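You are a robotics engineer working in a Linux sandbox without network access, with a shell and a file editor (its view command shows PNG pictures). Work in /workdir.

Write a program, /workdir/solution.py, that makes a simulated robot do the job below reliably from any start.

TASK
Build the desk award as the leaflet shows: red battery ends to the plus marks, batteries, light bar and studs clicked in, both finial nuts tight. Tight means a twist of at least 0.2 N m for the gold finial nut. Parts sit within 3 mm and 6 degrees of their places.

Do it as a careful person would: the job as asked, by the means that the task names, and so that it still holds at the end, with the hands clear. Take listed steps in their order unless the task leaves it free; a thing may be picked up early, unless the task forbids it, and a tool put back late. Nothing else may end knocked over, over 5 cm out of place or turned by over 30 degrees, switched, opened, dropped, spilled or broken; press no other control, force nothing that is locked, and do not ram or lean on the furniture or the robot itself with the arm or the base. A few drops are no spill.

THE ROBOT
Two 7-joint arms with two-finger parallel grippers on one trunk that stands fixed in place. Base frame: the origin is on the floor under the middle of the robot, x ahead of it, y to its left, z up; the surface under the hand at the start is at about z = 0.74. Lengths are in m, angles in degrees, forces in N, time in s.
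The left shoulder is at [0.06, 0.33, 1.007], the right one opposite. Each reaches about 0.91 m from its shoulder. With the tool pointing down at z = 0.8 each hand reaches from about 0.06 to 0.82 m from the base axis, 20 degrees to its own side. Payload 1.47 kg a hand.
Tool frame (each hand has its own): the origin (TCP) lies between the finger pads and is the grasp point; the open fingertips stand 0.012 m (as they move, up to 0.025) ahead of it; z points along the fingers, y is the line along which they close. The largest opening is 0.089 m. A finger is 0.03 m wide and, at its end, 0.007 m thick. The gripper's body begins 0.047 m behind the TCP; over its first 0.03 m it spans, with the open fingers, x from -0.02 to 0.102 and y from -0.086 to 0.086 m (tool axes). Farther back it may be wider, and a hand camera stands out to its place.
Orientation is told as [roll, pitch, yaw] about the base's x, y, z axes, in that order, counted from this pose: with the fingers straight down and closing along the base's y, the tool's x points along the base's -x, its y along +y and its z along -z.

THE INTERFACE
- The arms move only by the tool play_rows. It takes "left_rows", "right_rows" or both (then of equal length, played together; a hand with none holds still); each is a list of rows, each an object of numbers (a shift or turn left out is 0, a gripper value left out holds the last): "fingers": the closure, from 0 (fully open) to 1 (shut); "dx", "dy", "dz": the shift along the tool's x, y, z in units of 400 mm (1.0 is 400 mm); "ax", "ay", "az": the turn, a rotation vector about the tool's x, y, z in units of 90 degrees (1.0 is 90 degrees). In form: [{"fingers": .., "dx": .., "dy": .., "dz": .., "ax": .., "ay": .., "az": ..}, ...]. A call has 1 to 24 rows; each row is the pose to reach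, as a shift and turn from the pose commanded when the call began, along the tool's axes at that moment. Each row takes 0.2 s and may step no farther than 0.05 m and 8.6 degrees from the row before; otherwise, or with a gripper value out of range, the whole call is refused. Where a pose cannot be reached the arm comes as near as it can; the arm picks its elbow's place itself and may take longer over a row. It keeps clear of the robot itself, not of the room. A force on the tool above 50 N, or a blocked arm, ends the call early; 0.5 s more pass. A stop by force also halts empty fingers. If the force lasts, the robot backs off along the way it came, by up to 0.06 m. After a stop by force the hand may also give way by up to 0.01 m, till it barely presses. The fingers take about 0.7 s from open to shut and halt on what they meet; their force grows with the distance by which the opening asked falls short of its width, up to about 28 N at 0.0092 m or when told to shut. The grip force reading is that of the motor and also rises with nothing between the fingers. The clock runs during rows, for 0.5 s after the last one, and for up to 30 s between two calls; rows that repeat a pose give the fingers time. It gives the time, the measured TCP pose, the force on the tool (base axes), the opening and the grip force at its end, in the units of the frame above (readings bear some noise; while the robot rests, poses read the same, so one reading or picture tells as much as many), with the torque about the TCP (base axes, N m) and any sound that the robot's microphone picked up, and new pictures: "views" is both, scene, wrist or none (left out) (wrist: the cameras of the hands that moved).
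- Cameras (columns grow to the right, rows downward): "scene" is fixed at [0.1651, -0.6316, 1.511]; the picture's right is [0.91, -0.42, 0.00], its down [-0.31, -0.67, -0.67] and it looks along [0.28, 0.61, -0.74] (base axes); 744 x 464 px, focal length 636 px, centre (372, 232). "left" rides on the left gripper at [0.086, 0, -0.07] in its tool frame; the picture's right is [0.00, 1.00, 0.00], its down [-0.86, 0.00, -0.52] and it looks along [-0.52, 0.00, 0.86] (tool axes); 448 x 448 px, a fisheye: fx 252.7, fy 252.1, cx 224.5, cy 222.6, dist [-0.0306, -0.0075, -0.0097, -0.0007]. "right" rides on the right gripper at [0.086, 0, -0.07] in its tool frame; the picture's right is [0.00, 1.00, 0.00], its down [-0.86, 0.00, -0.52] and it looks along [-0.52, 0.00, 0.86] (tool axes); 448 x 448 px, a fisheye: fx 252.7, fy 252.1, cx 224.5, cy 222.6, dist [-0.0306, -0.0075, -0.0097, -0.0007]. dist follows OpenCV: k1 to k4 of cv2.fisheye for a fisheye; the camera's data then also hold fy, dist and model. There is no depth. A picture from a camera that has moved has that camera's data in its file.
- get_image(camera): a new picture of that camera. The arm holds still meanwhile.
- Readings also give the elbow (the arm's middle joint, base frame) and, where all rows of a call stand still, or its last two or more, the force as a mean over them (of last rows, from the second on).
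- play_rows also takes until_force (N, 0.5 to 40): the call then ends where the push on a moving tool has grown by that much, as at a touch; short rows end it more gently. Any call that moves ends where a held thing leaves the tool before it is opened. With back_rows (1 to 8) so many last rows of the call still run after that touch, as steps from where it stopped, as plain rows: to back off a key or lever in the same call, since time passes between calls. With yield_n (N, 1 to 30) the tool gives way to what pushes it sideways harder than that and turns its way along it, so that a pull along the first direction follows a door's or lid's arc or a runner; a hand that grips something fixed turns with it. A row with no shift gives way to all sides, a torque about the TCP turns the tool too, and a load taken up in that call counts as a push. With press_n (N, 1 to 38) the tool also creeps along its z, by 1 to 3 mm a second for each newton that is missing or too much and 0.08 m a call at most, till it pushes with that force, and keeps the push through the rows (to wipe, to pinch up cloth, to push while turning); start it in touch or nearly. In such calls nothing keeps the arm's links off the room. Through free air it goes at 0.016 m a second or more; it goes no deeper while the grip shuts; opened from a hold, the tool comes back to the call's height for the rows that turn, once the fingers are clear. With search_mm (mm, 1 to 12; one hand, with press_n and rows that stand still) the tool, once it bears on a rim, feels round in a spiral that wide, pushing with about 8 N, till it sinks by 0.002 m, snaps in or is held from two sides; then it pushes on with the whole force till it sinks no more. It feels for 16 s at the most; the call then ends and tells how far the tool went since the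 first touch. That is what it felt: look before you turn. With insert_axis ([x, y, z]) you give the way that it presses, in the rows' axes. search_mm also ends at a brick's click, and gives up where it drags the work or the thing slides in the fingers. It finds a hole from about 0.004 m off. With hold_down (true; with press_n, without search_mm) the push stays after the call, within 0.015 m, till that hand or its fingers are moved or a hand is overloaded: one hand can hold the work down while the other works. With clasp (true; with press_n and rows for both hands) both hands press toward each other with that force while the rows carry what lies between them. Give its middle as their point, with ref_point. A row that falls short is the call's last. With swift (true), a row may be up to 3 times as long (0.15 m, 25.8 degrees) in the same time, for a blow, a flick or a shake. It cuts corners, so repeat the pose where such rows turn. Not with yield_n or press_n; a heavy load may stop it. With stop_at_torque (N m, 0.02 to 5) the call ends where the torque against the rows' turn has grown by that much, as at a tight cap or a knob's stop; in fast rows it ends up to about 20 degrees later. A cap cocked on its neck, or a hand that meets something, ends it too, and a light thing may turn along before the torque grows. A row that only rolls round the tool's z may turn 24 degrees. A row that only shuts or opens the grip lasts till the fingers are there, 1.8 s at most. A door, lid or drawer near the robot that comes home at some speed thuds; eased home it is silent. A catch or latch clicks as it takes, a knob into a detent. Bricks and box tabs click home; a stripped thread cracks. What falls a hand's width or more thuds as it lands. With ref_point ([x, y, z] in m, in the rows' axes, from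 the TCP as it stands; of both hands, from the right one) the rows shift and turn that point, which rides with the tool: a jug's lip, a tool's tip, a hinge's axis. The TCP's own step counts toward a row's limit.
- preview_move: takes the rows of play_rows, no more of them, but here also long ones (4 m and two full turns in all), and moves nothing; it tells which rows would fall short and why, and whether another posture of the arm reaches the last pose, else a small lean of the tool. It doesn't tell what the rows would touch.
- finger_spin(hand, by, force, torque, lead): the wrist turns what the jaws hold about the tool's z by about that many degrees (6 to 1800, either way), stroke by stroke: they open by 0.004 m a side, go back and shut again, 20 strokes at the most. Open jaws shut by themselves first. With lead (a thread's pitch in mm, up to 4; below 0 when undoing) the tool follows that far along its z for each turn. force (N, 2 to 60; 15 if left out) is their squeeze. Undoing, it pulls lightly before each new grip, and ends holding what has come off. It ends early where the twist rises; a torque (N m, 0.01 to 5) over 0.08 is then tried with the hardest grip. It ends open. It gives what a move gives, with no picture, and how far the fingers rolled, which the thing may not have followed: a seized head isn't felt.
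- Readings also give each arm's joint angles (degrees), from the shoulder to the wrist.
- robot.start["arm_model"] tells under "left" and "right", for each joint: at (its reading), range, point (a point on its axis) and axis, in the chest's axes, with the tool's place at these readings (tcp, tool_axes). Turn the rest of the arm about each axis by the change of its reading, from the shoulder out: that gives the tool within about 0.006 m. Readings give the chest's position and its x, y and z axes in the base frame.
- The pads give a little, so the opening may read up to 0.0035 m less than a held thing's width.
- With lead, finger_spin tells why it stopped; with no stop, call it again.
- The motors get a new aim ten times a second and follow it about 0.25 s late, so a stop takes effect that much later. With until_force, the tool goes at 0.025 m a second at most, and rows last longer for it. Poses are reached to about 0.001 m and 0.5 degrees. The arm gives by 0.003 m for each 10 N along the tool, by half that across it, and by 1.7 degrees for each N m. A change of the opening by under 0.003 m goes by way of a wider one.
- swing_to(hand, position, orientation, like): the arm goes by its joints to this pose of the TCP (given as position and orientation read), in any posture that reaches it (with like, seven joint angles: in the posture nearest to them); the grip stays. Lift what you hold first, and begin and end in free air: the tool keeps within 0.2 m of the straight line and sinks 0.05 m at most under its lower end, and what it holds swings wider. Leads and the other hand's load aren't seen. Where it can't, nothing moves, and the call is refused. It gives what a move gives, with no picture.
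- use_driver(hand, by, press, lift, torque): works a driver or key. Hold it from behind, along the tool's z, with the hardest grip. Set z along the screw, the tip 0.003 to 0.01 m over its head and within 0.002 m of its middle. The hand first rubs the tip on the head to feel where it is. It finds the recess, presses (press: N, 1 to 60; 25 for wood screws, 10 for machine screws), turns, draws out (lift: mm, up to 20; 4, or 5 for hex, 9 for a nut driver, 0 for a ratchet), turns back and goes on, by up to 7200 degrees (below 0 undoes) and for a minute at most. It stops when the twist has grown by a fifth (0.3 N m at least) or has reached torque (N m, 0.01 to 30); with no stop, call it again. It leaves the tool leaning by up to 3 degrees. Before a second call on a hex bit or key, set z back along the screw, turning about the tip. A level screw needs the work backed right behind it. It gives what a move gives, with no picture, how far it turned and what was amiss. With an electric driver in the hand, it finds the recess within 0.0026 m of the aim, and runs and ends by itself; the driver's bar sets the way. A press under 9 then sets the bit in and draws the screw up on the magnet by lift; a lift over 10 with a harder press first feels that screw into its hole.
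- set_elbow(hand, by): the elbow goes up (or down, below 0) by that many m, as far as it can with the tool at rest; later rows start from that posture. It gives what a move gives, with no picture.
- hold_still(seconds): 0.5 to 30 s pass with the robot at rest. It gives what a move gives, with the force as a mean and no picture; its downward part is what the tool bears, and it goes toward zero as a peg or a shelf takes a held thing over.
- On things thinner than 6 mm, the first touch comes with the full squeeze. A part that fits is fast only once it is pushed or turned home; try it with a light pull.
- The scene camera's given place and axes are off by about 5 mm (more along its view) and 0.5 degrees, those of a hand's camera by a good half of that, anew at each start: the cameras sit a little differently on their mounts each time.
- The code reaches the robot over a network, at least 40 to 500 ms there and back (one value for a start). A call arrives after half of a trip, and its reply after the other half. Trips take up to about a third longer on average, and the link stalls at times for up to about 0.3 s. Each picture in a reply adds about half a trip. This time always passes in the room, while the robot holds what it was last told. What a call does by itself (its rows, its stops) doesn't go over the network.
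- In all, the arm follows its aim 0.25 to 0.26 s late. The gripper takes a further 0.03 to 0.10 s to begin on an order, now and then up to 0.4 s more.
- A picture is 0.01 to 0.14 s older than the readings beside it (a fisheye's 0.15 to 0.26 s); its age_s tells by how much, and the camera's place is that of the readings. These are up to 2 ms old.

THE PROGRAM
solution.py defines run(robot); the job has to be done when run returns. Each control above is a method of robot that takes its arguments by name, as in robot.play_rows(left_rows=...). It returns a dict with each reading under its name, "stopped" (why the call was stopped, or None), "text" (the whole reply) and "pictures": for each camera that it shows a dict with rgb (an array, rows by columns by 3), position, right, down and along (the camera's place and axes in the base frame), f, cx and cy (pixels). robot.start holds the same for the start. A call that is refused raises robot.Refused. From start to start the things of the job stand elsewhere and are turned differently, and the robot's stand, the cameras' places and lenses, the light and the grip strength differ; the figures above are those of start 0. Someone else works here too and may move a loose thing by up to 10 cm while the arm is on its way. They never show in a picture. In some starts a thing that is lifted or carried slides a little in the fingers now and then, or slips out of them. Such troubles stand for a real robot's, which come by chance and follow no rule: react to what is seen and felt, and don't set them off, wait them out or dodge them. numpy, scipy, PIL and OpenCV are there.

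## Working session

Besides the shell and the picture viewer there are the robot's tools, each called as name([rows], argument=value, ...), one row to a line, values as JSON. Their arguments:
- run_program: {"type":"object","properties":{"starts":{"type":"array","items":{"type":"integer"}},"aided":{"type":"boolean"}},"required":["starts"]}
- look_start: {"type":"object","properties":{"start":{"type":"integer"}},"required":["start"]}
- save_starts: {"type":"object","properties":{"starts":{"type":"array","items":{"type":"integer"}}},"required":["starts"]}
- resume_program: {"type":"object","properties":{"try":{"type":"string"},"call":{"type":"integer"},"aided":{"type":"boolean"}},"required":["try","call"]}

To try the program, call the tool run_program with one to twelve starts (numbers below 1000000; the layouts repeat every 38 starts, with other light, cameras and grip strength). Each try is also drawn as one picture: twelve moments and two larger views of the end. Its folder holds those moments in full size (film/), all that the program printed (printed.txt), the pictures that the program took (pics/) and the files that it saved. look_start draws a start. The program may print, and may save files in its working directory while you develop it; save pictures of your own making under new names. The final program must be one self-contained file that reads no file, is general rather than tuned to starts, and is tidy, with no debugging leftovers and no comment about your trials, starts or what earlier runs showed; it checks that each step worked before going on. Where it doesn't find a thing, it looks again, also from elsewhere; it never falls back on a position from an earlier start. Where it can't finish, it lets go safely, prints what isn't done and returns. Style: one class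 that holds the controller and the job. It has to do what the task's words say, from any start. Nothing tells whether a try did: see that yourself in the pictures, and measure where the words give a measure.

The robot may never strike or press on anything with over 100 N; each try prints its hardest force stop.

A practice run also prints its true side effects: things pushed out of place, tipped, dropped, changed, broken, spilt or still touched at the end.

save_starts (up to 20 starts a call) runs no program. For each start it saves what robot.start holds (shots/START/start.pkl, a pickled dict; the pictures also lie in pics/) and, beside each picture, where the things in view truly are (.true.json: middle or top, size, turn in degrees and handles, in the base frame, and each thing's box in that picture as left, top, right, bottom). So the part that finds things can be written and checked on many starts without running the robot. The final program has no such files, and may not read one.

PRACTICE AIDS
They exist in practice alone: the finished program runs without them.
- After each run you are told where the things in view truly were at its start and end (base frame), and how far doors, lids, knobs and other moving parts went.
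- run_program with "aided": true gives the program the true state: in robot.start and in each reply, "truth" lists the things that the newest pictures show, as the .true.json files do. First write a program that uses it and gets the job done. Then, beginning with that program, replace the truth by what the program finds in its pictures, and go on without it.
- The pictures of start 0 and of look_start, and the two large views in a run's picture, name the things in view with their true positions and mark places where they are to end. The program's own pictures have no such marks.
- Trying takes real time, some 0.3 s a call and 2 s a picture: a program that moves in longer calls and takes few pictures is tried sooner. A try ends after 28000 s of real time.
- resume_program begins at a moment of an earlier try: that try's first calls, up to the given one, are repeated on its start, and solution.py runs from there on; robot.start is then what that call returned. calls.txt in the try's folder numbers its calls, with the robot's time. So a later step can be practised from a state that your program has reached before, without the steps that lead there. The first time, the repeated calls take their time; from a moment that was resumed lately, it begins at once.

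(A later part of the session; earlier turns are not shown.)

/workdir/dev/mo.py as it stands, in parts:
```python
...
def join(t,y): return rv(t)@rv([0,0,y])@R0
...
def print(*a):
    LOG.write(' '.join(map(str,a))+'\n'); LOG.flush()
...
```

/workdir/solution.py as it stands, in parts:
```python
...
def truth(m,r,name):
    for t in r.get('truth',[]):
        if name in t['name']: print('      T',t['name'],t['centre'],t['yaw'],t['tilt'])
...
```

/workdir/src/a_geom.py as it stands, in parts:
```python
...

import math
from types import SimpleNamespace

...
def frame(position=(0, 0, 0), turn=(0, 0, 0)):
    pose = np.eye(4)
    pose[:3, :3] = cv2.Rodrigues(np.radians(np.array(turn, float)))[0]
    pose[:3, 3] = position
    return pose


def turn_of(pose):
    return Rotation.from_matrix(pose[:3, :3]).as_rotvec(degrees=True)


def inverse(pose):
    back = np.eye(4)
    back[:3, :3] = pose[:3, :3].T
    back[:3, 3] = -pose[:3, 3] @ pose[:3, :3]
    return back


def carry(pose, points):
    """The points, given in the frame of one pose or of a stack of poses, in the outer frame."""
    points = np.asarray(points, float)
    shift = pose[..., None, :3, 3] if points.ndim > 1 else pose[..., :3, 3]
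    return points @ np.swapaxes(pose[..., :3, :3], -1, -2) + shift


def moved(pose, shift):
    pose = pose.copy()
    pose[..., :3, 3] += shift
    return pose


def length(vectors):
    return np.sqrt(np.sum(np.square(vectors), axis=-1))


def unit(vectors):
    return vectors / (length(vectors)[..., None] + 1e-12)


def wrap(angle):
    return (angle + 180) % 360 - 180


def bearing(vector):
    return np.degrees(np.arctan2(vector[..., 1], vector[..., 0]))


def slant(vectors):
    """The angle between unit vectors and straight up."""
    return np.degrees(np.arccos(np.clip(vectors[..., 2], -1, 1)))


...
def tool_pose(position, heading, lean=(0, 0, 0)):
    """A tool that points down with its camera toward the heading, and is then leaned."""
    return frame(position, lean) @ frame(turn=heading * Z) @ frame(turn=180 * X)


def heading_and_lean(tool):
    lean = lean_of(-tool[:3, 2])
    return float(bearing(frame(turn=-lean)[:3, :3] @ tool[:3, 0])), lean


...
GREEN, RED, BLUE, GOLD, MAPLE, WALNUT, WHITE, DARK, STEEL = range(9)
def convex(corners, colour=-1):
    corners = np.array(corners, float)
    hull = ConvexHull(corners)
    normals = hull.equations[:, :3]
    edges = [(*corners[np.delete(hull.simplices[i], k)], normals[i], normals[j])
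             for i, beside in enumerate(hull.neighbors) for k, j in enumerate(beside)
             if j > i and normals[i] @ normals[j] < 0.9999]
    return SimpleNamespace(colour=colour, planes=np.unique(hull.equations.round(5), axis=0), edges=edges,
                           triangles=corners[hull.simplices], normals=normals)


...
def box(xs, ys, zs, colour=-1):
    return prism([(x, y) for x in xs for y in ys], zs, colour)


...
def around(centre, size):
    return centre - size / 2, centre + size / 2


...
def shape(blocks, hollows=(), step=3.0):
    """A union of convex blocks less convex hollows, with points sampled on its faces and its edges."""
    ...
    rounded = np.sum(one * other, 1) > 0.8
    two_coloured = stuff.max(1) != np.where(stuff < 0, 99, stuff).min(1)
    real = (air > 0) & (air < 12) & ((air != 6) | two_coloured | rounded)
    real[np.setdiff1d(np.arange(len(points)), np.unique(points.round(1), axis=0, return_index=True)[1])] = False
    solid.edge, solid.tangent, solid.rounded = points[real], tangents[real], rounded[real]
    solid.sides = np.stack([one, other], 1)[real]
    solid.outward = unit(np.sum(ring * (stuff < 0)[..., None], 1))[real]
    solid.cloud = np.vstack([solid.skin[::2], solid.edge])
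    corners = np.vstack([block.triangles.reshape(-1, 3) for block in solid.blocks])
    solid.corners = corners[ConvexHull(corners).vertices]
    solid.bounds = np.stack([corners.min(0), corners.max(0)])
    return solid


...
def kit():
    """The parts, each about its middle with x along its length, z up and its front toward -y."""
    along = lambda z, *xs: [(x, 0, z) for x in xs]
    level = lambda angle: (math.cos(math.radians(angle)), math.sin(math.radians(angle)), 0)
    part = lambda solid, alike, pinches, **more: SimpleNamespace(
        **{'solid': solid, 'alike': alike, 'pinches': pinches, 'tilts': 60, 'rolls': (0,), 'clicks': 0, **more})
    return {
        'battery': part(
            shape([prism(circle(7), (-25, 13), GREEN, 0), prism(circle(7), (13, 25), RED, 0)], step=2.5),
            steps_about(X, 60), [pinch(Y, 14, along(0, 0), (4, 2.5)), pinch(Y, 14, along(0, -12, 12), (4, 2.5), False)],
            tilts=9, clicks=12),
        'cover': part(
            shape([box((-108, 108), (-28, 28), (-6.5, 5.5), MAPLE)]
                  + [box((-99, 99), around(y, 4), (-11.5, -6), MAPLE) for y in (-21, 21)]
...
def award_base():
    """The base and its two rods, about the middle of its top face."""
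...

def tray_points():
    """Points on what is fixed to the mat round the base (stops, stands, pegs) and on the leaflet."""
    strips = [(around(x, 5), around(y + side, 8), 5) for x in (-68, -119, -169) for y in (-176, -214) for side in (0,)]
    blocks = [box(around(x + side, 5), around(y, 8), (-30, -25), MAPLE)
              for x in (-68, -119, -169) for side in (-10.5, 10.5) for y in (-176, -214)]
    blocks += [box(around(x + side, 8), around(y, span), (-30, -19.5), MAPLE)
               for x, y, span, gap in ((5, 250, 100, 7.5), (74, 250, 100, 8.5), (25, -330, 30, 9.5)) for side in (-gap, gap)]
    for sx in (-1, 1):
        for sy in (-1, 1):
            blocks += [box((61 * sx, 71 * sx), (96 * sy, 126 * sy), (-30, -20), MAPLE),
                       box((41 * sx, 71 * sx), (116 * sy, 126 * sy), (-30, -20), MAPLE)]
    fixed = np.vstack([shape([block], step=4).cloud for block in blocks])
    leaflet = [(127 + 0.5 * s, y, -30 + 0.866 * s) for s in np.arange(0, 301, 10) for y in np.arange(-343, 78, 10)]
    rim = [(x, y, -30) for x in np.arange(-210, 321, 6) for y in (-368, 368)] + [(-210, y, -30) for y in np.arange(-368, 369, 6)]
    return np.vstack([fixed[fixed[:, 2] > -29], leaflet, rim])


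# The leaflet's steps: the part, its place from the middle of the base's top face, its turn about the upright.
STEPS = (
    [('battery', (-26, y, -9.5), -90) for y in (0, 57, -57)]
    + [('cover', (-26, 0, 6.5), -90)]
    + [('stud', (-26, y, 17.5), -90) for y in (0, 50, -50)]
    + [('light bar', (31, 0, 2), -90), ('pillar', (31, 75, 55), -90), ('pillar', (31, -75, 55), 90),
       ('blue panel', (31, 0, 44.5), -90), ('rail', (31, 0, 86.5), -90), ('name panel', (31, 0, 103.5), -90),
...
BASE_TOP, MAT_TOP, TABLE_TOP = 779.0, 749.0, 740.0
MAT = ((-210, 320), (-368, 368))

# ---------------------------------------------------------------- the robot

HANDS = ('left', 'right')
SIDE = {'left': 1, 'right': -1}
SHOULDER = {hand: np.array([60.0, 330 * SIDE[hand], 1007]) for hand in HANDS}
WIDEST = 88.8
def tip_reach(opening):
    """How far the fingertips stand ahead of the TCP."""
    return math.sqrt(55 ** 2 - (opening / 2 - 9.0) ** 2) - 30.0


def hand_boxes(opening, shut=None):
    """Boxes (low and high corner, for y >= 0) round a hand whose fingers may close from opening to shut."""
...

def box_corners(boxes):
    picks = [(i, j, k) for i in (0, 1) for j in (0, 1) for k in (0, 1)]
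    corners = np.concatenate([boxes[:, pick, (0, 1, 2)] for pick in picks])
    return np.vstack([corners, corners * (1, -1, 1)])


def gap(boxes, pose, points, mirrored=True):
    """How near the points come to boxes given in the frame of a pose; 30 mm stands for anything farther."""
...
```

```bash
cd /workdir/src && sed -i '/^    strips = /d' a_geom.py && sed -i "s/'tilts': 60/'tilts': 31/" a_geom.py && cat > b_motion.py <<'E'

class AwardBuilder:
    """Finds the parts, plans the grips and builds the award; a setback is raised as RuntimeError."""

    def __init__(self, robot):
        self.robot = robot
        self.state = robot.start
        self.kit = kit()
        self.base = SimpleNamespace(name='base', solid=award_base(), pose=None)
        self.tray = tray_points()
        self.loose, self.placed = [], []
        self.held = dict.fromkeys(HANDS)
        self.mount = {hand: np.zeros(6) for hand in HANDS}
        self.grips = {name: self.list_grips(kind) for name, kind in self.kit.items()}
        self.heard = ''

    # ------------------------------------------------------------ moving

    def call(self, control, **arguments):
        reply = getattr(self.robot, control)(**arguments)
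        if 'left_position' in reply:
            self.state = reply
        self.heard += ' %s' % reply.get('heard', '')
        return reply

    def tool(self, hand):
        pose = frame(1000 * np.array(self.state[hand + '_position']))
        turn = Rotation.from_euler('xyz', self.state[hand + '_orientation'], degrees=True)
        pose[:3, :3] = turn.as_matrix() * (-1, 1, -1)
        return pose

    def opening(self, hand):
        return float(np.clip(1000 * self.state[hand + '_grip_width'], 0, WIDEST))

    def play(self, hand, poses, opening=None, stride=45, **options):
        """Takes the tool through the poses along straight lines and returns the last reply."""
        poses, views = list(poses), options.pop('views', None)
        while poses:
            here = last = self.tool(hand)
            rows = []
            while poses and len(rows) < 24:
                shift, turn = poses[0][:3, 3] - last[:3, 3], turn_of(inverse(last) @ poses[0])
                count = math.ceil(max(length(shift) / stride, length(turn) / 8, 1) - 1e-6)
                last = poses.pop(0) if count == 1 else moved(last @ frame(turn=turn / count), shift / count)
                step = inverse(here) @ last
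                values = [*step[:3, 3] / 400, *turn_of(step) / 90]
                rows.append(dict(zip(('dx', 'dy', 'dz', 'ax', 'ay', 'az'), map(float, values))))
                if opening is not None:
                    rows[-1]['fingers'] = float(np.clip(1 - opening / WIDEST, 0, 1))
            if views and not poses:
                options['views'] = views
            reply = self.call('play_rows', **{hand + '_rows': rows}, **options)
            headway = inverse(here) @ self.tool(hand)
            if reply['stopped'] or poses and length(headway[:3, 3]) + length(turn_of(headway)) < 1:
                break
        return reply

    def go(self, hand, poses, opening=None, **options):
        """Plays a move through free air and makes sure that it has arrived."""
        reply = self.play(hand, poses, opening, **options)
        if reply['stopped']:
            raise RuntimeError(reply['stopped'])
        miss = inverse(self.tool(hand)) @ poses[-1]
        if length(miss[:3, 3]) > 15 or length(turn_of(miss)) > 5:
            raise RuntimeError('the %s arm falls short' % hand)
        return reply

    def settle(self, hand, target, within=0.35):
        for _ in range(4):
            miss = inverse(self.tool(hand)) @ target
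            if np.abs(miss[:3, 3]).max() < within and np.abs(turn_of(miss)).max() < within:
                break
            self.go(hand, [target] * 3, stride=15)

    def twist(self, hand):
        """The heading of the camera, counted from straight away from the shoulder, as the wrist is wound."""
        tool = self.tool(hand)
        joint = SIDE[hand] * self.state[hand + '_joint angles'][6]
        return joint + wrap(heading_and_lean(tool)[0] - bearing(tool[:3, 3] - SHOULDER[hand]) - joint)

    def arc(self, hand, target):
        """Poses from here to the target that go round the shoulder and never wind the wrist past its stop."""
        ends = []
        for pose in (self.tool(hand), target):
            heading, lean = heading_and_lean(pose)
            out = pose[:3, 3] - SHOULDER[hand]
            ends.append(np.array([length(out[:2]), bearing(out), out[2], wrap(heading - bearing(out)), *lean]))
        ends[0][3] = self.twist(hand)
        change = ends[1] - ends[0]
        distance = math.hypot(change[0], math.radians(change[1]) * max(ends[0][0], ends[1][0]))
        count = math.ceil(max(distance / 40, (abs(change[1] + change[3]) + length(change[4:])) / 7.5, 1))
        return [tool_pose(SHOULDER[hand] + carry(frame(turn=around_z * Z), (radius, 0, z)), around_z + twist, lean)
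                for radius, around_z, z, twist, *lean in np.linspace(*ends, count + 1)]

    def headroom(self, hand, tool, boxes, cloud, margin=14):
        """How far the tool must rise from this pose so that hand and load are clear there and above."""
        cloud = cloud[length(cloud[:, :2] - tool[:2, 3]) < 330]
        load, corners = self.held[hand], box_corners(boxes)
        if load:
            corners = np.vstack([corners, carry(load.grip, load.solid.corners)])
        lowest = carry(tool, corners)[:, 2].min()
        least = max(0, MAT_TOP + margin - lowest)
        for rise in np.arange(least, cloud[:, 2].max(initial=0) + margin - lowest, 12)[::-1]:
            pose = moved(tool, rise * Z)
            near = cloud[cloud[:, 2] > lowest + rise - margin]
            if gap(boxes, pose, near) < margin or load and gap(load.solid.bounds[None], pose @ load.grip, near, False) < margin:
                return rise + 12
        return least

    def travel(self, hand, target, opening=None, **options):
        """Goes to the target over whatever stands in the way, rising and sinking upright at the ends."""
        now = self.opening(hand)
        boxes = hand_boxes(max(now, opening or 0), min(now, WIDEST if opening is None else opening))
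        cloud, way = self.obstacles(), self.arc(hand, target)
        needed = np.array([pose[2, 3] + self.headroom(hand, pose, boxes, cloud) for pose in way])
        apart = np.abs(np.subtract.outer(range(len(way)), range(len(way))))
        heights = (needed - 22 * np.maximum(apart - (len(way) > 3), 0)).max(1)
        over = [moved(pose, (height - pose[2, 3]) * Z) for pose, height in zip(way, heights)]
        if heights[0] > way[0][2, 3] + 1:
            over.insert(0, over[0])
        if heights[-1] > target[2, 3] + 1:
            drop = heights[-1] - target[2, 3]
            over += [moved(target, rest * Z) for rest in np.linspace(drop, 0, math.ceil(drop / 25) + 1)]
        return self.go(hand, over[1:] + [target] * 3, opening, **options)

    def park(self, hand):
        rest = tool_pose((310, 500 * SIDE[hand], 1030), 0)
        if length(self.tool(hand)[:3, 3] - rest[:3, 3]) > 40:
            self.travel(hand, rest)

    def use(self, hand):
        """Gets the other arm out of this one's way."""
        self.park(HANDS[hand == 'left'])

E
cat > c_plan.py <<'E'
    # ------------------------------------------------------------ planning

    def obstacles(self, *left_out):
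        if self.base.pose is None:
            return np.array([(x, y, 930 if x < 660 else 1010) for x in range(400, 900, 25) for y in range(-450, 251, 25)])
        things = [thing for thing in [self.base] + self.loose + self.placed if not any(thing is out for out in left_out)]
        return np.vstack([carry(self.base.pose, self.tray)] + [carry(thing.pose, thing.solid.cloud) for thing in things])

    def ground(self, points):
        """The height of the mat or the table under the points."""
        x, y = (points[..., k] - self.base.pose[k, 3] for k in (0, 1))
        on_mat = (x > MAT[0][0]) & (x < MAT[0][1]) & (y > MAT[1][0]) & (y < MAT[1][1])
        return np.where(on_mat, MAT_TOP, TABLE_TOP)

    @staticmethod
    def list_grips(kind):
        """Every tool pose, in the part's frame, with which the part can be held."""
        grips = []
        for way in kind.pinches:
            down = -Z if abs(way.axis[2]) < 0.5 else Y
            for angle in list(range(-180, 180, 15)) + [-8, 8]:
                approach = carry(frame(turn=angle * way.axis), down)
                askew = abs((angle + 45) % 90 - 45)
                for closing in (way.axis, -way.axis):
                    turned = np.eye(4)
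                    turned[:3, :3] = np.stack([np.cross(closing, approach), closing, approach], 1)
                    grips += [
                        (moved(turned, spot) @ frame((aside, 0, bite - tip_reach(way.width))), way.width,
                         way.fitting and abs(angle) <= kind.tilts, 0.3 * i + 0.9 * k + abs(aside) / 10 + askew / 45)
                        for i, spot in enumerate(way.spots) for k, bite in enumerate(way.bites) if bite > 1.2 or askew < 10
                        for aside in ((0, -7, 7, -11, 11) if askew > 10 else (0,))]
        poses, widths, fitting, costs = map(np.array, zip(*grips))
        return SimpleNamespace(poses=poses, widths=widths, fitting=fitting, costs=costs)

    @staticmethod
    def strain(hand, tools):
        """How awkward these tool poses are for an arm; infinite where it cannot take them."""
        along = tools[..., :3, 2]
        flange = tools[..., :3, 3] - 247 * along - SHOULDER[hand]
        forearm = flange - 200 * Z
        ahead = unit(forearm - np.sum(forearm * along, -1, keepdims=True) * along)
        reach = length(flange - 76 * ahead)
        twist = np.degrees(np.arccos(np.clip(np.sum(ahead * tools[..., :3, 0], -1), -1, 1)))
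        bend = np.sum(unit(forearm) * along, -1)
        cost = ((np.maximum(twist - 90, 0) / 30) ** 2 + twist / 400 + np.maximum(reach - 610, 0) / 15
                + np.maximum(170 - reach, 0) / 25 + np.maximum(bend - 0.85, 0) * 30)
        return np.where((reach > 641) | (reach < 100) | (twist > 138) | (flange[..., 0] < 40), np.inf, cost)

    def crowding(self, stop, tool, width):
        """The cost of the nearest obstacle as the hand comes and goes at a stop, and the opening to use there."""
        cloud = stop.cloud[length(stop.cloud[:, :2] - tool[:2, 3]) < 330]
        passing = [moved(tool, rise * Z) for rise in (25, 60, 110)]
        if stop.loose:
            passing += [tool @ frame(-back * Z) for back in (20, 45)]
        best = (np.inf, None)
        for penalty, spare in ((0, 18), (0.7, 12), (2, 7)) if stop.picking else ((0, 9), (0.7, 5)):
            boxes = hand_boxes(min(width + spare, WIDEST), width)
            room = gap(boxes, tool, cloud)
            if room > 0.4:
                room = min([room] + [gap(boxes, pose, cloud) for pose in passing])
            if room > 0.4:
                best = min(best, (penalty + max(0, 7 / (room + 0.6) - 0.7), min(width + spare, WIDEST)))
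                if room > 5:
                    break
        return best

    def stop(self, poses, cloud, costs=0, picking=False, loose=True, above=45):
        """A place where a part is taken or let go: the poses that it may have there and what stands near."""
        return SimpleNamespace(poses=np.array(poses), cloud=cloud, costs=costs, picking=picking, loose=loose, above=above)

    def choose(self, hand, part, stops, limit=30, allowed=True):
        """The cheapest grip that works at all the stops, with the part's pose and the opening at each, or None."""
        grips = self.grips[part.name]
        usable = np.flatnonzero((grips.fitting | all(stop.loose for stop in stops)) & allowed)
        corners = box_corners(hand_boxes(40, 14)[[0, 4, 7, 8]])
        costs = []
        for stop in stops:
            tilt = slant(-np.einsum('sij,gj->gsi', stop.poses[:, :3, :3], grips.poses[usable, :3, 2]))
            cost = np.full(tilt.shape, np.inf)
            for width in np.unique(grips.widths[usable]):
                g, s = np.nonzero((tilt < 66) & (grips.widths[usable] == width)[:, None])
                tools = stop.poses[s] @ grips.poses[usable[g]]
                corners = carry(tools, box_corners(hand_boxes(width + 10, width)[[0, 4, 7, 8]]))
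                height = (corners[..., 2] - self.ground(corners)).min(-1, initial=99)
                strain = np.maximum(self.strain(hand, tools), self.strain(hand, moved(tools, stop.above * Z)))
                cost[g, s] = np.where(height > 0.9, strain + (tilt[g, s] / (28 if stop.loose else 18)) ** 2, np.inf)
            costs.append(cost + stop.costs)
        total, openings, snug = grips.costs[usable] + sum(cost.min(1) for cost in costs), {}, set()
        for _ in range(2500 if len(usable) else 0):
            g = int(total.argmin())
            if total[g] > limit:
                break
            grip, width = grips.poses[usable[g]], grips.widths[usable[g]]
            if g not in snug:
                snug.add(g)
                if gap(hand_boxes(width + 2), grip, part.solid.cloud) < 0.3:
                    total[g] = np.inf
                    continue
            picks = [int(cost[g].argmin()) for cost in costs]
            waiting = [k for k, s in enumerate(picks) if (k, g, s) not in openings]
            if not waiting:
                return SimpleNamespace(
                    hand=hand, part=part, cost=total[g], grip=grip, width=width, index=usable[g],
                    poses=[stop.poses[s] for stop, s in zip(stops, picks)],
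                    openings=[openings[k, g, s] for k, s in enumerate(picks)])
            k, s = waiting[0], picks[waiting[0]]
            extra, openings[k, g, s] = self.crowding(stops[k], stops[k].poses[s] @ grip, width)
            costs[k][g, s] += extra
            total[g] = grips.costs[usable[g]] + sum(cost[g].min() for cost in costs)
        return None

    def source(self, part, pose=None):
        pose = part.pose if pose is None else pose
        return self.stop([pose @ twin for twin in self.kit[part.name].alike], self.obstacles(part), picking=True)

    def seat(self, part, step):
        """The stop at the part's place in the award."""
        kind = self.kit[part.name]
        poses = [self.goal(step) @ twin @ frame(turn=roll * X) for twin in kind.alike for roll in kind.rolls]
        return self.stop(poses, self.obstacles(part), loose=False, above=self.entry(step) + 14)

    def goal(self, step):
        return self.base.pose @ frame(step[1], step[2] * Z)

    def entry(self, step):
        """How far above its place a part first meets what guides it there."""
        bottom = step[1][2] + self.kit[step[0]].solid.bounds[0, 2]
        mouth = {'battery': -3, 'cover': 0, 'stud': 18, 'light bar': 0, 'pillar': 137, 'beam': 137, 'crest': 129, 'nut': 137}
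        return mouth.get(step[0], 115) - bottom

    def resting_poses(self, part, turned):
        """Poses in which the part, turned so, can be set down on free spots within reach of both arms."""
        cloud = self.obstacles(part)[:, :2]
        free = np.ones((300, 400), np.uint8)
        cells = np.clip((cloud / 4 + (0, 200)).astype(int), 0, (299, 399))
        free[cells[:, 0], cells[:, 1]] = 0
        room = 4 * cv2.distanceTransform(free, cv2.DIST_L2, 5)
        spots = np.array([(x, y, 0.0) for x in range(240, 600, 12) for y in range(-440, 441, 12)])
        poses = []
        for yaw in range(0, 360, 30):
            turn = frame(turn=yaw * Z) @ turned
            outline = carry(turn, part.solid.edge[::4])
            places = spots[:, None] + outline
            heights = self.ground(np.concatenate([places + 8 * way for way in (X, -X, Y, -Y)], 1))
            space = room[(places[..., 0] / 4).astype(int), (places[..., 1] / 4).astype(int) + 200].min(1)
            good = (np.ptp(heights, axis=1) == 0) & (space > 12) & (places[..., 0].min(1) > self.base.pose[0, 3] - 235)
            merit = np.where(good, np.minimum(space, 50) - np.abs(spots[:, 1]) / 12 - np.abs(spots[:, 0] - 350) / 15, -np.inf)
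            for _ in range(4):
                best = merit.argmax()
                if merit[best] > -np.inf:
                    poses.append(moved(turn, spots[best] + (heights[best, 0] - outline[:, 2].min()) * Z))
                merit[length(spots - spots[best]) < 90] = -np.inf
        return poses

    def plan(self, step, parts):
        """How to go on with a step: fit one of the parts at once, or first set it down where that can be done."""
        plans = [self.choose(hand, part, [self.source(part), self.seat(part, step)]) for part in parts for hand in HANDS]
        best = min(filter(None, plans), key=lambda plan: plan.cost, default=None)
        if best:
            best.fits = True
        for part in parts if not best or best.cost > 9 else ():
            rests = self.resting_poses(part, frame())
            seat, cloud = self.seat(part, step), self.obstacles(part)
            for second in HANDS:
                if not self.choose(second, part, [seat]):
                    continue
                onward = [self.choose(second, part, [self.source(part, rest), seat], 12) for rest in rests]
                ways = [(rest @ twin, way.cost) for rest, way in zip(rests, onward) if way for twin in self.kit[part.name].alike[::1]]
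                for first in HANDS if ways else ():
                    plan = self.choose(first, part, [self.source(part), self.stop([w[0] for w in ways], cloud, np.array([w[1] for w in ways]) + 3)])
                    if plan and (not best or plan.cost < best.cost):
                        best, plan.fits = plan, False
        return best

E
cat > /workdir/dev/truth.py <<'E'
NAMES={'battery cell':'battery','cover':'cover','stud':'stud','light':'light bar','pillar':'pillar','play':'blue panel','rail':'rail','name':'name panel','beam':'beam','crest':'crest','nut':'nut'}
def tname(t):
    for k,v in NAMES.items():
        if k in t['name']: return v
def tpose(t): return frame(1000*np.array(t['centre']),t['yaw']*Z)
def tbase(tr):
    p=max([t for t in tr if 'pillar' in t['name']],key=lambda t:t['centre'][1])['centre']
    return frame((round((p[0]*1000-80)/25)*25+.4,round((p[1]*1000+190)/10)*10+.9,779))
E
cat > /workdir/dev/t_plan.py <<'E'
import time,sys,pickle
exec(''.join(open('/workdir/src/'+f).read() for f in ('a_geom.py','b_motion.py','c_plan.py'))+open('/workdir/dev/truth.py').read())
A=pickle.load(open('/workdir/tmp/allt.pkl','rb'))
t=time.time(); b=AwardBuilder(SimpleNamespace(start={})); print(time.time()-t,{n:len(g.poses) for n,g in b.grips.items()})
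for s in map(int,sys.argv[1:]):
    b.base.pose=tbase(A[s]); b.placed=[]; b.loose=[]
    for t in A[s]:
        n=tname(t); p=SimpleNamespace(name=n,solid=b.kit[n].solid,pose=tpose(t)); b.loose.append(p)
        if t['tilt']>80: p.pose=p.pose@frame(turn=90*X)
        c=carry(p.pose,p.solid.corners); p.pose[2,3]+=(b.ground(c)-c[:,2]).max()
    b.loose.append(SimpleNamespace(name='light bar',solid=b.kit['light bar'].solid,pose=frame(b.base.pose[:3,3]+(-180,0,-22),90*Z)))
    out=[]; t0=time.time()
    for step in STEPS:
        for k in range(3):
            t=time.time(); p=b.plan(step,[q for q in b.loose if q.name==step[0]])
            if not p: out.append(step[0][:4]+':NONE'); break
            tl=[slant(-(q@p.grip)[:3,2]) for q in p.poses]
            out.append('%s:%s%.0f%s'%(step[0][:4],p.hand[0],p.cost,('' if max(tl)<1 else '(%d,%d)'%tuple(np.round(tl)))+('' if p.fits else '>'))+('[%.0fs]'%(time.time()-t) if time.time()-t>3 else ''))
            p.part.pose=p.poses[1]
            if p.fits: p.part.pose=b.goal(step); b.loose=[q for q in b.loose if q is not p.part]; b.placed.append(p.part); break
    print(s,'%.0fs'%(time.time()-t0),' '.join(out))
E
cd /workdir; export OMP_NUM_THREADS=1 OPENBLAS_NUM_THREADS=1; python dev/t_plan.py 0 1 19 31
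```

```text
Still running in the background as job /tmp/bash_jobs.1000/e14282e58ced (pid 2189).
```

```bash
cat /tmp/bash_jobs.1000/e14282e58ced/stdout; kill -- -$(cat /tmp/bash_jobs.1000/e14282e58ced/pid); cd /workdir; export OMP_NUM_THREADS=1 OPENBLAS_NUM_THREADS=1; timeout -s INT 40 python -u -m cProfile -s cumtime dev/t_plan.py 31 2>&1 | head -40 | cut -c1-160
```

```text
1.1850011348724365 {'battery': 1272, 'cover': 1696, 'stud': 1744, 'light bar': 1696, 'pillar': 2120, 'blue panel': 848, 'rail': 1520, 'name panel': 2120, 'beam'
         1591818 function calls (1577223 primitive calls) in 39.947 seconds

   Ordered by: cumulative time

   ncalls  tottime  percall  cumtime  percall filename:lineno(function)
    378/1    0.017    0.000   39.948   39.948 {built-in method builtins.exec}
        1    0.001    0.001   39.948   39.948 t_plan.py:1(<module>)
        5    0.007    0.001   38.220    7.644 <string>:621(plan)
       26    0.130    0.005   36.177    1.391 <string>:537(choose)
     3420    2.266    0.001   35.527    0.010 <string>:515(crowding)
    12872   12.655    0.001   31.712    0.002 <string>:324(gap)
    85616   20.427    0.000   20.427    0.000 {method 'reduce' of 'numpy.ufunc' objects}
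    26075    0.043    0.000   15.556    0.001 {method 'max' of 'numpy.ndarray' objects}
    26193    0.018    0.000   15.513    0.001 _methods.py:41(_amax)
    12872    0.018    0.000    3.265    0.000 {method 'all' of 'numpy.ndarray' objects}
    12872    0.010    0.000    3.246    0.000 _methods.py:66(_all)
        4    1.215    0.304    1.962    0.490 <string>:597(resting_poses)
    13966    0.223    0.000    1.626    0.000 <string>:50(length)
       56    0.003    0.000    1.479    0.026 __init__.py:1(<module>)
    14306    0.035    0.000    1.406    0.000 fromnumeric.py:2338(sum)
    14500    0.043    0.000    1.365    0.000 fromnumeric.py:69(_wrapreduction)
        1    0.002    0.002    1.185    1.185 <string>:337(__init__)
       38    0.248    0.007    0.562    0.015 <string>:133(shape)
      108    0.261    0.002    0.556    0.005 <string>:475(ground)
       11    0.109    0.010    0.527    0.048 <string>:481(list_grips)
    469/4    0.003    0.000    0.527    0.132 <frozen importlib._bootstrap>:1349(_find_and_load)
    468/4    0.002    0.000    0.526    0.132 <frozen importlib._bootstrap>:1304(_find_and_load_unlocked)
    448/5    0.002    0.000    0.526    0.105 <frozen importlib._bootstrap>:911(_load_unlocked)
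    363/4    0.001    0.000    0.525    0.131 <frozen importlib._bootstrap_external>:1017(exec_module)
  1102/10    0.001    0.000    0.524    0.052 <frozen importlib._bootstrap>:480(_call_with_frames_removed)
        1    0.007    0.007    0.413    0.413 <string>:186(kit)
   453/44    0.001    0.000    0.406    0.009 {built-in method builtins.__import__}
    31681    0.040    0.000    0.355    0.000 {method 'min' of 'numpy.ndarray' objects}
    21127    0.101    0.000    0.339    0.000 <string>:19(frame)
    31799    0.018    0.000    0.317    0.000 _methods.py:45(_amin)
    64/26    0.000    0.000    0.312    0.012 <frozen importlib._bootstrap_external>:1323(exec_module)
    64/26    0.012    0.000    0.312    0.012 {built-in method _imp.exec_dynamic}
   339/87    0.001    0.000    0.297    0.003 <frozen importlib._bootstrap>:1398(_handle_fromlist)
      324    0.295    0.001    0.295    0.001 <string>:477(<genexpr>)
```

```bash
cd /workdir/src && python - <<'E'
s=open('a_geom.py').read()
s=s.replace("import math\n","import functools\nimport math\n")
a=s.index('def tray_points():'); b=s.index("# The leaflet's steps")
s=s[:a]+'''def tray():
    """What is fixed to the mat round the base: pegs, stands and corner stops."""
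    blocks = [box(around(x + side, 5), around(y, 8), (-30, -25), MAPLE)
              for x in (-68, -119, -169) for side in (-10.5, 10.5) for y in (-176, -214)]
    blocks += [box(around(x + side, 8), around(y, span), (-30, -19.5), MAPLE)
               for x, y, span, apart in ((5, 250, 100, 7.5), (74, 250, 100, 8.5), (25, -330, 30, 9.5))
               for side in (-apart, apart)]
    blocks += [box((x * sx, 71 * sx), (y * sy, 126 * sy), (-30, -20), MAPLE)
               for sx in (-1, 1) for sy in (-1, 1) for x, y in ((61, 96), (41, 116))]
    return shape(blocks, step=5)


'''+s[b:]
s=s.replace("MAT = ((-210, 320), (-368, 368))\n","""MAT = ((-210, 320), (-368, 368))
LEAFLET = SimpleNamespace(foot=127, ys=(-343, 77), run=149, rise=257)
MAP_CORNER, MAP_SIZE = np.array([100, -680]), (800, 1340)
MARGINS = np.array([1, 3, 6, 14])
""")
s=s.replace("triangles=corners[hull.simplices], normals=normals)","corners=corners, triangles=corners[hull.simplices], normals=normals)")
s=s.replace("corners = np.vstack([block.triangles.reshape(-1, 3) for block in solid.blocks])","corners = np.vstack([block.corners for block in solid.blocks])")
a=s.index('def box_corners(')
s=s[:a]+'''@functools.lru_cache(64)
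def hand_points(opening, shut, coarse=False):
    """Points on the faces of the hand's boxes; coarse: only on the fingertips and the outer corners."""
    points = []
    steps = (5, 99, 99, 99, 99, 99, 99, 99, 99, 99, 999) if coarse else (3, 5, 6, 6, 6, 6, 7, 6, 5, 4, 14)
    for (low, high), step in zip(hand_boxes(opening, shut), steps):
        axes = [np.linspace(a, b, math.ceil((b - a) / step) + 1) for a, b in zip(low, high)]
        grid = np.stack(np.meshgrid(*axes), -1).reshape(-1, 3)
        outer = (grid[:, 2] == high[2]) if coarse else (grid == high).any(1) | (grid == low)[:, :2].any(1)
        points.append(grid[outer & (grid[:, 1] >= -1)])
    points = np.vstack(points)
    return np.vstack([points, points * (1, -1, 1)])


def gap(boxes, pose, points):
    """How near the points come to the boxes of a hand at this pose."""
    x, y, z = carry(inverse(pose), points).T
    apart = [np.maximum(boxes[:, 0, k, None] - values, values - boxes[:, 1, k, None])
             for k, values in enumerate((x, np.abs(y), z))]
    return float(np.maximum(np.maximum(apart[0], apart[1]), apart[2]).min())


def leeway(relief, points):
    """The least height of the points over each layer of a height map."""
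    x = np.clip((points[..., 0] - MAP_CORNER[0] + 0.5).astype(int), 0, MAP_SIZE[0] - 1)
    y = np.clip((points[..., 1] - MAP_CORNER[1] + 0.5).astype(int), 0, MAP_SIZE[1] - 1)
    return (points[..., 2] - 0.1 * relief.reshape(len(relief), -1)[:, x * MAP_SIZE[1] + y]).min(-1)

'''
open('a_geom.py','w').write(s)

s=open('b_motion.py').read()
s=s.replace("self.tray = tray_points()","self.tray = tray()")
a=s.index('    def headroom('); b=s.index("        apart = np.abs(np.subtract")
s=s[:a]+'''    def outline(self, hand, opening=None):
        """Points on the hand and on what it holds, in the tool's frame."""
        now, load = round(self.opening(hand)), self.held[hand]
        then = now if opening is None else round(opening)
        points = hand_points(max(now, then), min(now, then))
        return np.vstack([points, carry(load.grip, load.solid.cloud)]) if load else points

    def travel(self, hand, target, opening=None, **options):
        """Goes to the target over whatever stands in the way, rising and sinking upright at the ends."""
        relief, points, way = self.relief()[-1:], self.outline(hand, opening), self.arc(hand, target)
        needed = np.array([pose[2, 3] - min(0, leeway(relief, carry(pose, points))[0]) for pose in way])
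'''+s[b:]
open('b_motion.py','w').write(s)
E
cat > c_plan.py <<'E'
    # ------------------------------------------------------------ planning

    def ground(self, points):
        """The height of the mat or the table under the points."""
        x, y = (points[..., k] - self.base.pose[k, 3] for k in (0, 1))
        on_mat = (x > MAT[0][0]) & (x < MAT[0][1]) & (y > MAT[1][0]) & (y < MAT[1][1])
        return np.where(on_mat, MAT_TOP, TABLE_TOP)

    def relief(self, left_out=None):
        """Height maps of the bench (1 mm cells, in tenths of a mm), with all things grown by each of the margins."""
        layers = np.empty((len(MARGINS), *MAP_SIZE), np.uint16)
        if self.base.pose is None:
            layers[:, :560], layers[:, 560:] = 9400, 10200
            return layers

        def paint(heights, corners, height):
            cells = (corners[:, :2] - MAP_CORNER)[:, ::-1]
            cv2.fillConvexPoly(heights, cv2.convexHull(np.round(8 * cells).astype(np.int32)), int(10 * height), shift=3)

        def patch(xs, ys):
            return carry(self.base.pose, [(x, y, 0) for x in xs for y in ys])

        floor, heights = np.full(MAP_SIZE, 10 * TABLE_TOP, np.uint16), np.zeros(MAP_SIZE, np.uint16)
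        paint(floor, patch(*MAT), MAT_TOP)
        for x in range(0, LEAFLET.run, 3):
            paint(heights, patch((LEAFLET.foot + x, LEAFLET.foot + LEAFLET.run + 30), LEAFLET.ys),
                  MAT_TOP + (x + 3) * LEAFLET.rise / LEAFLET.run)
        paint(heights, carry(self.base.pose, self.base.solid.blocks[0].corners), BASE_TOP)
        paint(heights, patch(around(-26, 62), (-100, 100)), BASE_TOP - 21)
        blocks = [carry(self.base.pose, block.corners) for block in self.tray.blocks + self.base.solid.blocks[2:]]
        blocks += [carry(thing.pose, block.corners) for thing in self.loose + self.placed if thing is not left_out
                   for block in thing.solid.blocks]
        for corners in sorted(blocks, key=lambda corners: corners[:, 2].max()):
            paint(heights, corners, corners[:, 2].max())
        for layer, margin in zip(layers, MARGINS):
            grown = cv2.dilate(heights, np.ones((2 * margin - 1,) * 2, np.uint8))
            layer[:] = cv2.max(cv2.add(grown, 10 * int(margin) - 5), cv2.add(floor, 8 if margin < 10 else 140))
        return layers

    @staticmethod
    def list_grips(kind):
        """Every tool pose, in the part's frame, with which the part can be held."""
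        grips = []
        for way in kind.pinches:
            down = -Z if abs(way.axis[2]) < 0.5 else Y
            for angle in list(range(-180, 180, 15)) + [-8, 8]:
                approach = carry(frame(turn=angle * way.axis), down)
                askew = abs((angle + 45) % 90 - 45)
                for closing in (way.axis, -way.axis):
                    turned = np.eye(4)
                    turned[:3, :3] = np.stack([np.cross(closing, approach), closing, approach], 1)
                    grips += [
                        (moved(turned, spot + turned[:3, :3] @ (aside, 0, bite - tip_reach(way.width))), way.width,
                         way.fitting and abs(angle) <= kind.tilts, 0.3 * i + 0.9 * k + abs(aside) / 10 + askew / 45)
                        for i, spot in enumerate(way.spots) for k, bite in enumerate(way.bites) if bite > 1.2 or askew < 10
                        for aside in ((0, -7, 7, -11, 11) if askew > 10 else (0,))]
        poses, widths, fitting, costs = map(np.array, zip(*grips))
        return SimpleNamespace(poses=poses, widths=widths, fitting=fitting, costs=costs)

    @staticmethod
    def strain(hand, tools):
        """How awkward these tool poses are for an arm; infinite where it cannot take them."""
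        along = tools[..., :3, 2]
        flange = tools[..., :3, 3] - 247 * along - SHOULDER[hand]
        forearm = flange - 200 * Z
        ahead = unit(forearm - np.sum(forearm * along, -1, keepdims=True) * along)
        reach = length(flange - 76 * ahead)
        twist = np.degrees(np.arccos(np.clip(np.sum(ahead * tools[..., :3, 0], -1), -1, 1)))
        bend = np.sum(unit(forearm) * along, -1)
        cost = ((np.maximum(twist - 90, 0) / 30) ** 2 + twist / 400 + np.maximum(reach - 610, 0) / 15
                + np.maximum(170 - reach, 0) / 25 + np.maximum(bend - 0.85, 0) * 30)
        return np.where((reach > 641) | (reach < 100) | (twist > 138) | (flange[..., 0] < 40), np.inf, cost)

    @staticmethod
    def crowding(stop, tool, width):
        """The cost of the nearest obstacle as the hand comes and goes at a stop, and the opening to use there."""
        best = (np.inf, None)
        for penalty, spare in ((0, 18), (0.7, 12), (2, 7)) if stop.picking else ((0, 9), (0.7, 5)):
            opening = min(round(width + spare), round(WIDEST))
            points = carry(tool, hand_points(opening, round(width)))
            clear = leeway(stop.relief[:3], points) > 0
            if clear[0] and stop.loose and slant(-tool[:3, 2]) > 5:
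                clear &= leeway(stop.relief[:3], np.vstack([points - back * tool[:3, 2] for back in (20, 45)])) > 0
            best = min(best, (penalty + (np.inf, 3, 0.8, 0)[clear.sum()], opening), key=lambda option: option[0])
            if best[0] <= penalty + 0.7:
                break
        return best

    @staticmethod
    def stop(poses, relief, costs=0, picking=False, loose=True, above=45):
        """A place where a part is taken or let go: the poses that it may have there and what stands near."""
        return SimpleNamespace(poses=np.array(poses), relief=relief, costs=costs, picking=picking, loose=loose, above=above)

    def rough_costs(self, hand, stop, grips, widths):
        """The least that each grip can cost with each pose of a stop."""
        tilt = slant(-np.einsum('sij,gj->gsi', stop.poses[:, :3, :3], grips[:, :3, 2]))
        cost = np.full(tilt.shape, np.inf)
        for width in np.unique(widths):
            pairs = np.argwhere((tilt < 66) & (widths == width)[:, None])
            for first in range(0, len(pairs), 2000):
                g, s = pairs[first:first + 2000].T
                tools = stop.poses[s] @ grips[g]
                strain = np.maximum(self.strain(hand, tools), self.strain(hand, moved(tools, stop.above * Z)))
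                near = np.flatnonzero(np.isfinite(strain))
                points = carry(tools[near], hand_points(round(width + 5), round(width), True))
                near = near[leeway(stop.relief[:1], points)[0] > 0]
                cost[g[near], s[near]] = strain[near] + (tilt[g[near], s[near]] / (28 if stop.loose else 18)) ** 2
        return cost + stop.costs

    def choose(self, hand, part, stops, limit=30, allowed=True):
        """The cheapest grip that works at all the stops, with the part's pose and the opening at each, or None."""
        grips = self.grips[part.name]
        usable, costs = np.flatnonzero((grips.fitting | all(stop.loose for stop in stops)) & allowed), []
        for stop in stops:
            cost = self.rough_costs(hand, stop, grips.poses[usable], grips.widths[usable])
            kept = np.isfinite(cost).any(1)
            usable, costs = usable[kept], [each[kept] for each in costs + [cost]]
        hopes, best, patience = grips.costs[usable] + sum(cost.min(1) for cost in costs), None, 300
        for g in np.argsort(hopes):
            if hopes[g] > limit or patience <= 0:
                break
            patience -= 12 if best else 1
            plan = SimpleNamespace(hand=hand, part=part, index=usable[g], grip=grips.poses[usable[g]], poses=[],
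                                   width=grips.widths[usable[g]], cost=grips.costs[usable[g]], openings=[], which=[])
            if gap(hand_boxes(plan.width + 2), plan.grip, part.solid.cloud) < 0.3:
                continue
            for stop, cost in zip(stops, costs):
                least, opening, which = np.inf, None, 0
                for s in np.argsort(cost[g])[:12]:
                    if cost[g, s] < least - 0.3 and plan.cost < limit:
                        extra, width = self.crowding(stop, stop.poses[s] @ plan.grip, plan.width)
                        if cost[g, s] + extra < least:
                            least, opening, which = cost[g, s] + extra, width, s
                plan.cost += least
                plan.poses.append(stop.poses[which])
                plan.openings.append(opening)
                plan.which.append(which)
            if plan.cost < limit:
                best, limit = plan, plan.cost - 0.2
        return best

    def source(self, part, relief, pose=None):
        pose = part.pose if pose is None else pose
        return self.stop([pose @ twin for twin in self.kit[part.name].alike], relief, picking=True)

    def seat(self, step, relief):
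        """The stop at a part's place in the award."""
        kind = self.kit[step[0]]
        poses = [self.goal(step) @ twin @ frame(turn=roll * X) for twin in kind.alike for roll in kind.rolls]
        return self.stop(poses, relief, loose=False, above=self.entry(step) + 14)

    def goal(self, step):
        return self.base.pose @ frame(step[1], step[2] * Z)

    def entry(self, step):
        """How far above its place a part first meets what guides it there."""
        bottom = step[1][2] + self.kit[step[0]].solid.bounds[0, 2]
        mouth = {'battery': -3, 'cover': 0, 'stud': 18, 'light bar': 0, 'pillar': 137, 'beam': 137, 'crest': 129, 'nut': 137}
        return mouth.get(step[0], 115) - bottom

    def resting_poses(self, part, turned, relief):
        """Poses in which the part, turned so, can be set down on free and level spots between the arms."""
        room = 2 * cv2.distanceTransform((relief[0, ::2, ::2] < 10 * MAT_TOP + 15).astype(np.uint8), cv2.DIST_L2, 5)
        spots = np.array([(x, y, 0.0) for x in range(250, 600, 14) for y in range(-420, 421, 14)])
        poses = []
        for yaw in range(0, 360, 30):
            turn = frame(turn=yaw * Z) @ turned
            corners = carry(turn, part.solid.corners)
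            places = spots[:, None] + carry(turn, part.solid.skin[::len(part.solid.skin) // 40])
            cells = ((places[..., :2] - MAP_CORNER) / 2).astype(int)
            space = room[cells[..., 0], cells[..., 1]].min(1)
            rim = spots[:, None] + [corners.min(0) - 10, corners.max(0) + 10]
            heights = self.ground(rim)
            good = (heights[:, 0] == heights[:, 1]) & (space > 14) & (rim[:, 0, 0] > self.base.pose[0, 3] - 235)
            merit = np.minimum(space, 50) - np.abs(spots[:, 1]) / 12 - np.abs(spots[:, 0] - 350) / 15
            for _ in range(4):
                if good.any():
                    best = np.flatnonzero(good)[merit[good].argmax()]
                    poses.append(moved(turn, spots[best] + (heights[best, 0] - corners[:, 2].min()) * Z))
                    good &= length(spots - spots[best]) > 90
        return np.array(poses)

    def plan_relay(self, step, part):
        """A plan that sets the part down upright where one of the arms can then take it to its place."""
        relief = self.relief(part)
        source, seat = self.source(part, relief), self.seat(step, relief)
        rests, plans = self.resting_poses(part, frame(), relief), []
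        for second in HANDS:
            if len(rests) == 0 or not self.choose(second, part, [seat]):
                continue
            out = rests[:, :3, 3] - SHOULDER[second]
            costs = self.strain(second, np.array([tool_pose(rest[:3, 3] + 80 * Z, bearing(o)) for rest, o in zip(rests, out)]))
            for first in HANDS:
                for _ in range(4):
                    plan = self.choose(first, part, [source, self.stop(rests, relief, costs)])
                    onward = plan and self.choose(second, part, [self.source(part, relief, plan.poses[1]), seat])
                    if onward:
                        plan.cost, plan.kind = plan.cost + onward.cost + 3, 'relay'
                        plans.append(plan)
                    if not plan or onward and onward.cost < 6:
                        break
                    costs[plan.which[1]] = np.inf
        return plans

    def plan(self, step, parts):
        """How to go on with a step: fit one of the parts at once, or first set it down where that can be done."""
        plans = []
        for part in parts:
            relief = self.relief(part)
            stops = [self.source(part, relief), self.seat(step, relief)]
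            plans += filter(None, [self.choose(hand, part, stops) for hand in HANDS])
        for plan in plans:
            plan.kind = 'fit'
        for part in parts:
            if min((plan.cost for plan in plans), default=np.inf) > 11:
                plans += self.plan_relay(step, part)
        return min(plans, key=lambda plan: plan.cost, default=None)

E
cd /workdir; sed -i "s/if p.fits/if p.kind=='fit'/g" dev/t_plan.py; export OMP_NUM_THREADS=1 OPENBLAS_NUM_THREADS=1; timeout -s INT 100 python -u -m cProfile -s cumtime dev/t_plan.py 31 0 19 2>&1 | head -30 | cut -c1-260
```

```text
0.9321494102478027 {'battery': 1272, 'cover': 1696, 'stud': 1744, 'light bar': 1696, 'pillar': 2120, 'blue panel': 848, 'rail': 1520, 'name panel': 2120, 'beam': 2120, 'crest': 636, 'nut': 424}
31 3s batt:l0 batt:r2(8,10) batt:r7(8,14) cove:r2 stud:r2 stud:l2 stud:l5 ligh:NONE pill:r0 pill:r0 blue:l0 rail:l1 name:l1 beam:r0 cres:r0 nut:r2 nut:r3
0 3s batt:r0 batt:l8(12,12) batt:NONE cove:l2 stud:l2 stud:r2 stud:r7(15,15) ligh:NONE pill:l0 pill:r0 blue:l0 rail:l1 name:l4 beam:r0 cres:r0 nut:l1 nut:r1
19 3s batt:r2(8,8) batt:l5(0,12) batt:l7(8,8)> batt:r2(8,10) cove:l2 stud:l2 stud:l3 stud:NONE ligh:NONE pill:l1(8,8) pill:r1(15,15) blue:l0 rail:l3(8,8) name:l3(8,8) beam:l0 cres:r3(15,15) nut:r4> nut:l1 nut:r2
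         1945761 function calls (1931166 primitive calls) in 10.454 seconds

   Ordered by: cumulative time

   ncalls  tottime  percall  cumtime  percall filename:lineno(function)
    378/1    0.020    0.000   10.455   10.455 {built-in method builtins.exec}
        1    0.023    0.023   10.455   10.455 t_plan.py:1(<module>)
       53    0.012    0.000    8.792    0.166 <string>:674(plan)
      190    0.099    0.001    6.861    0.036 <string>:579(choose)
     3782    0.224    0.000    5.167    0.001 <string>:543(crowding)
     9562    2.190    0.000    4.399    0.000 <string>:340(leeway)
    50806    1.902    0.000    1.902    0.000 {method 'reduce' of 'numpy.ufunc' objects}
       56    0.004    0.000    1.873    0.033 __init__.py:1(<module>)
        7    0.003    0.000    1.713    0.245 <string>:652(plan_relay)
    11585    0.014    0.000    1.711    0.000 {method 'min' of 'numpy.ndarray' objects}
    11678    0.008    0.000    1.698    0.000 _methods.py:45(_amin)
       85    0.160    0.002    1.520    0.018 <string>:478(relief)
      366    0.088    0.000    1.330    0.004 <string>:563(rough_costs)
    21777    1.172    0.000    1.238    0.000 <string>:38(carry)
        1    0.002    0.002    0.932    0.932 <string>:350(__init__)
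    469/4    0.003    0.000    0.682    0.170 <frozen importlib._bootstrap>:1349(_find_and_load)
    468/4    0.002    0.000    0.681    0.170 <frozen importlib._bootstrap>:1304(_find_and_load_unlocked)
    448/5    0.002    0.000    0.681    0.136 <frozen importlib._bootstrap>:911(_load_unlocked)
    363/4    0.001    0.000    0.680    0.170 <frozen importlib._bootstrap_external>:1017(exec_module)
  1102/10    0.002    0.000    0.679    0.068 <frozen importlib._bootstrap>:480(_call_with_frames_removed)
       13    0.221    0.017    0.543    0.042 <string>:134(shape)
```

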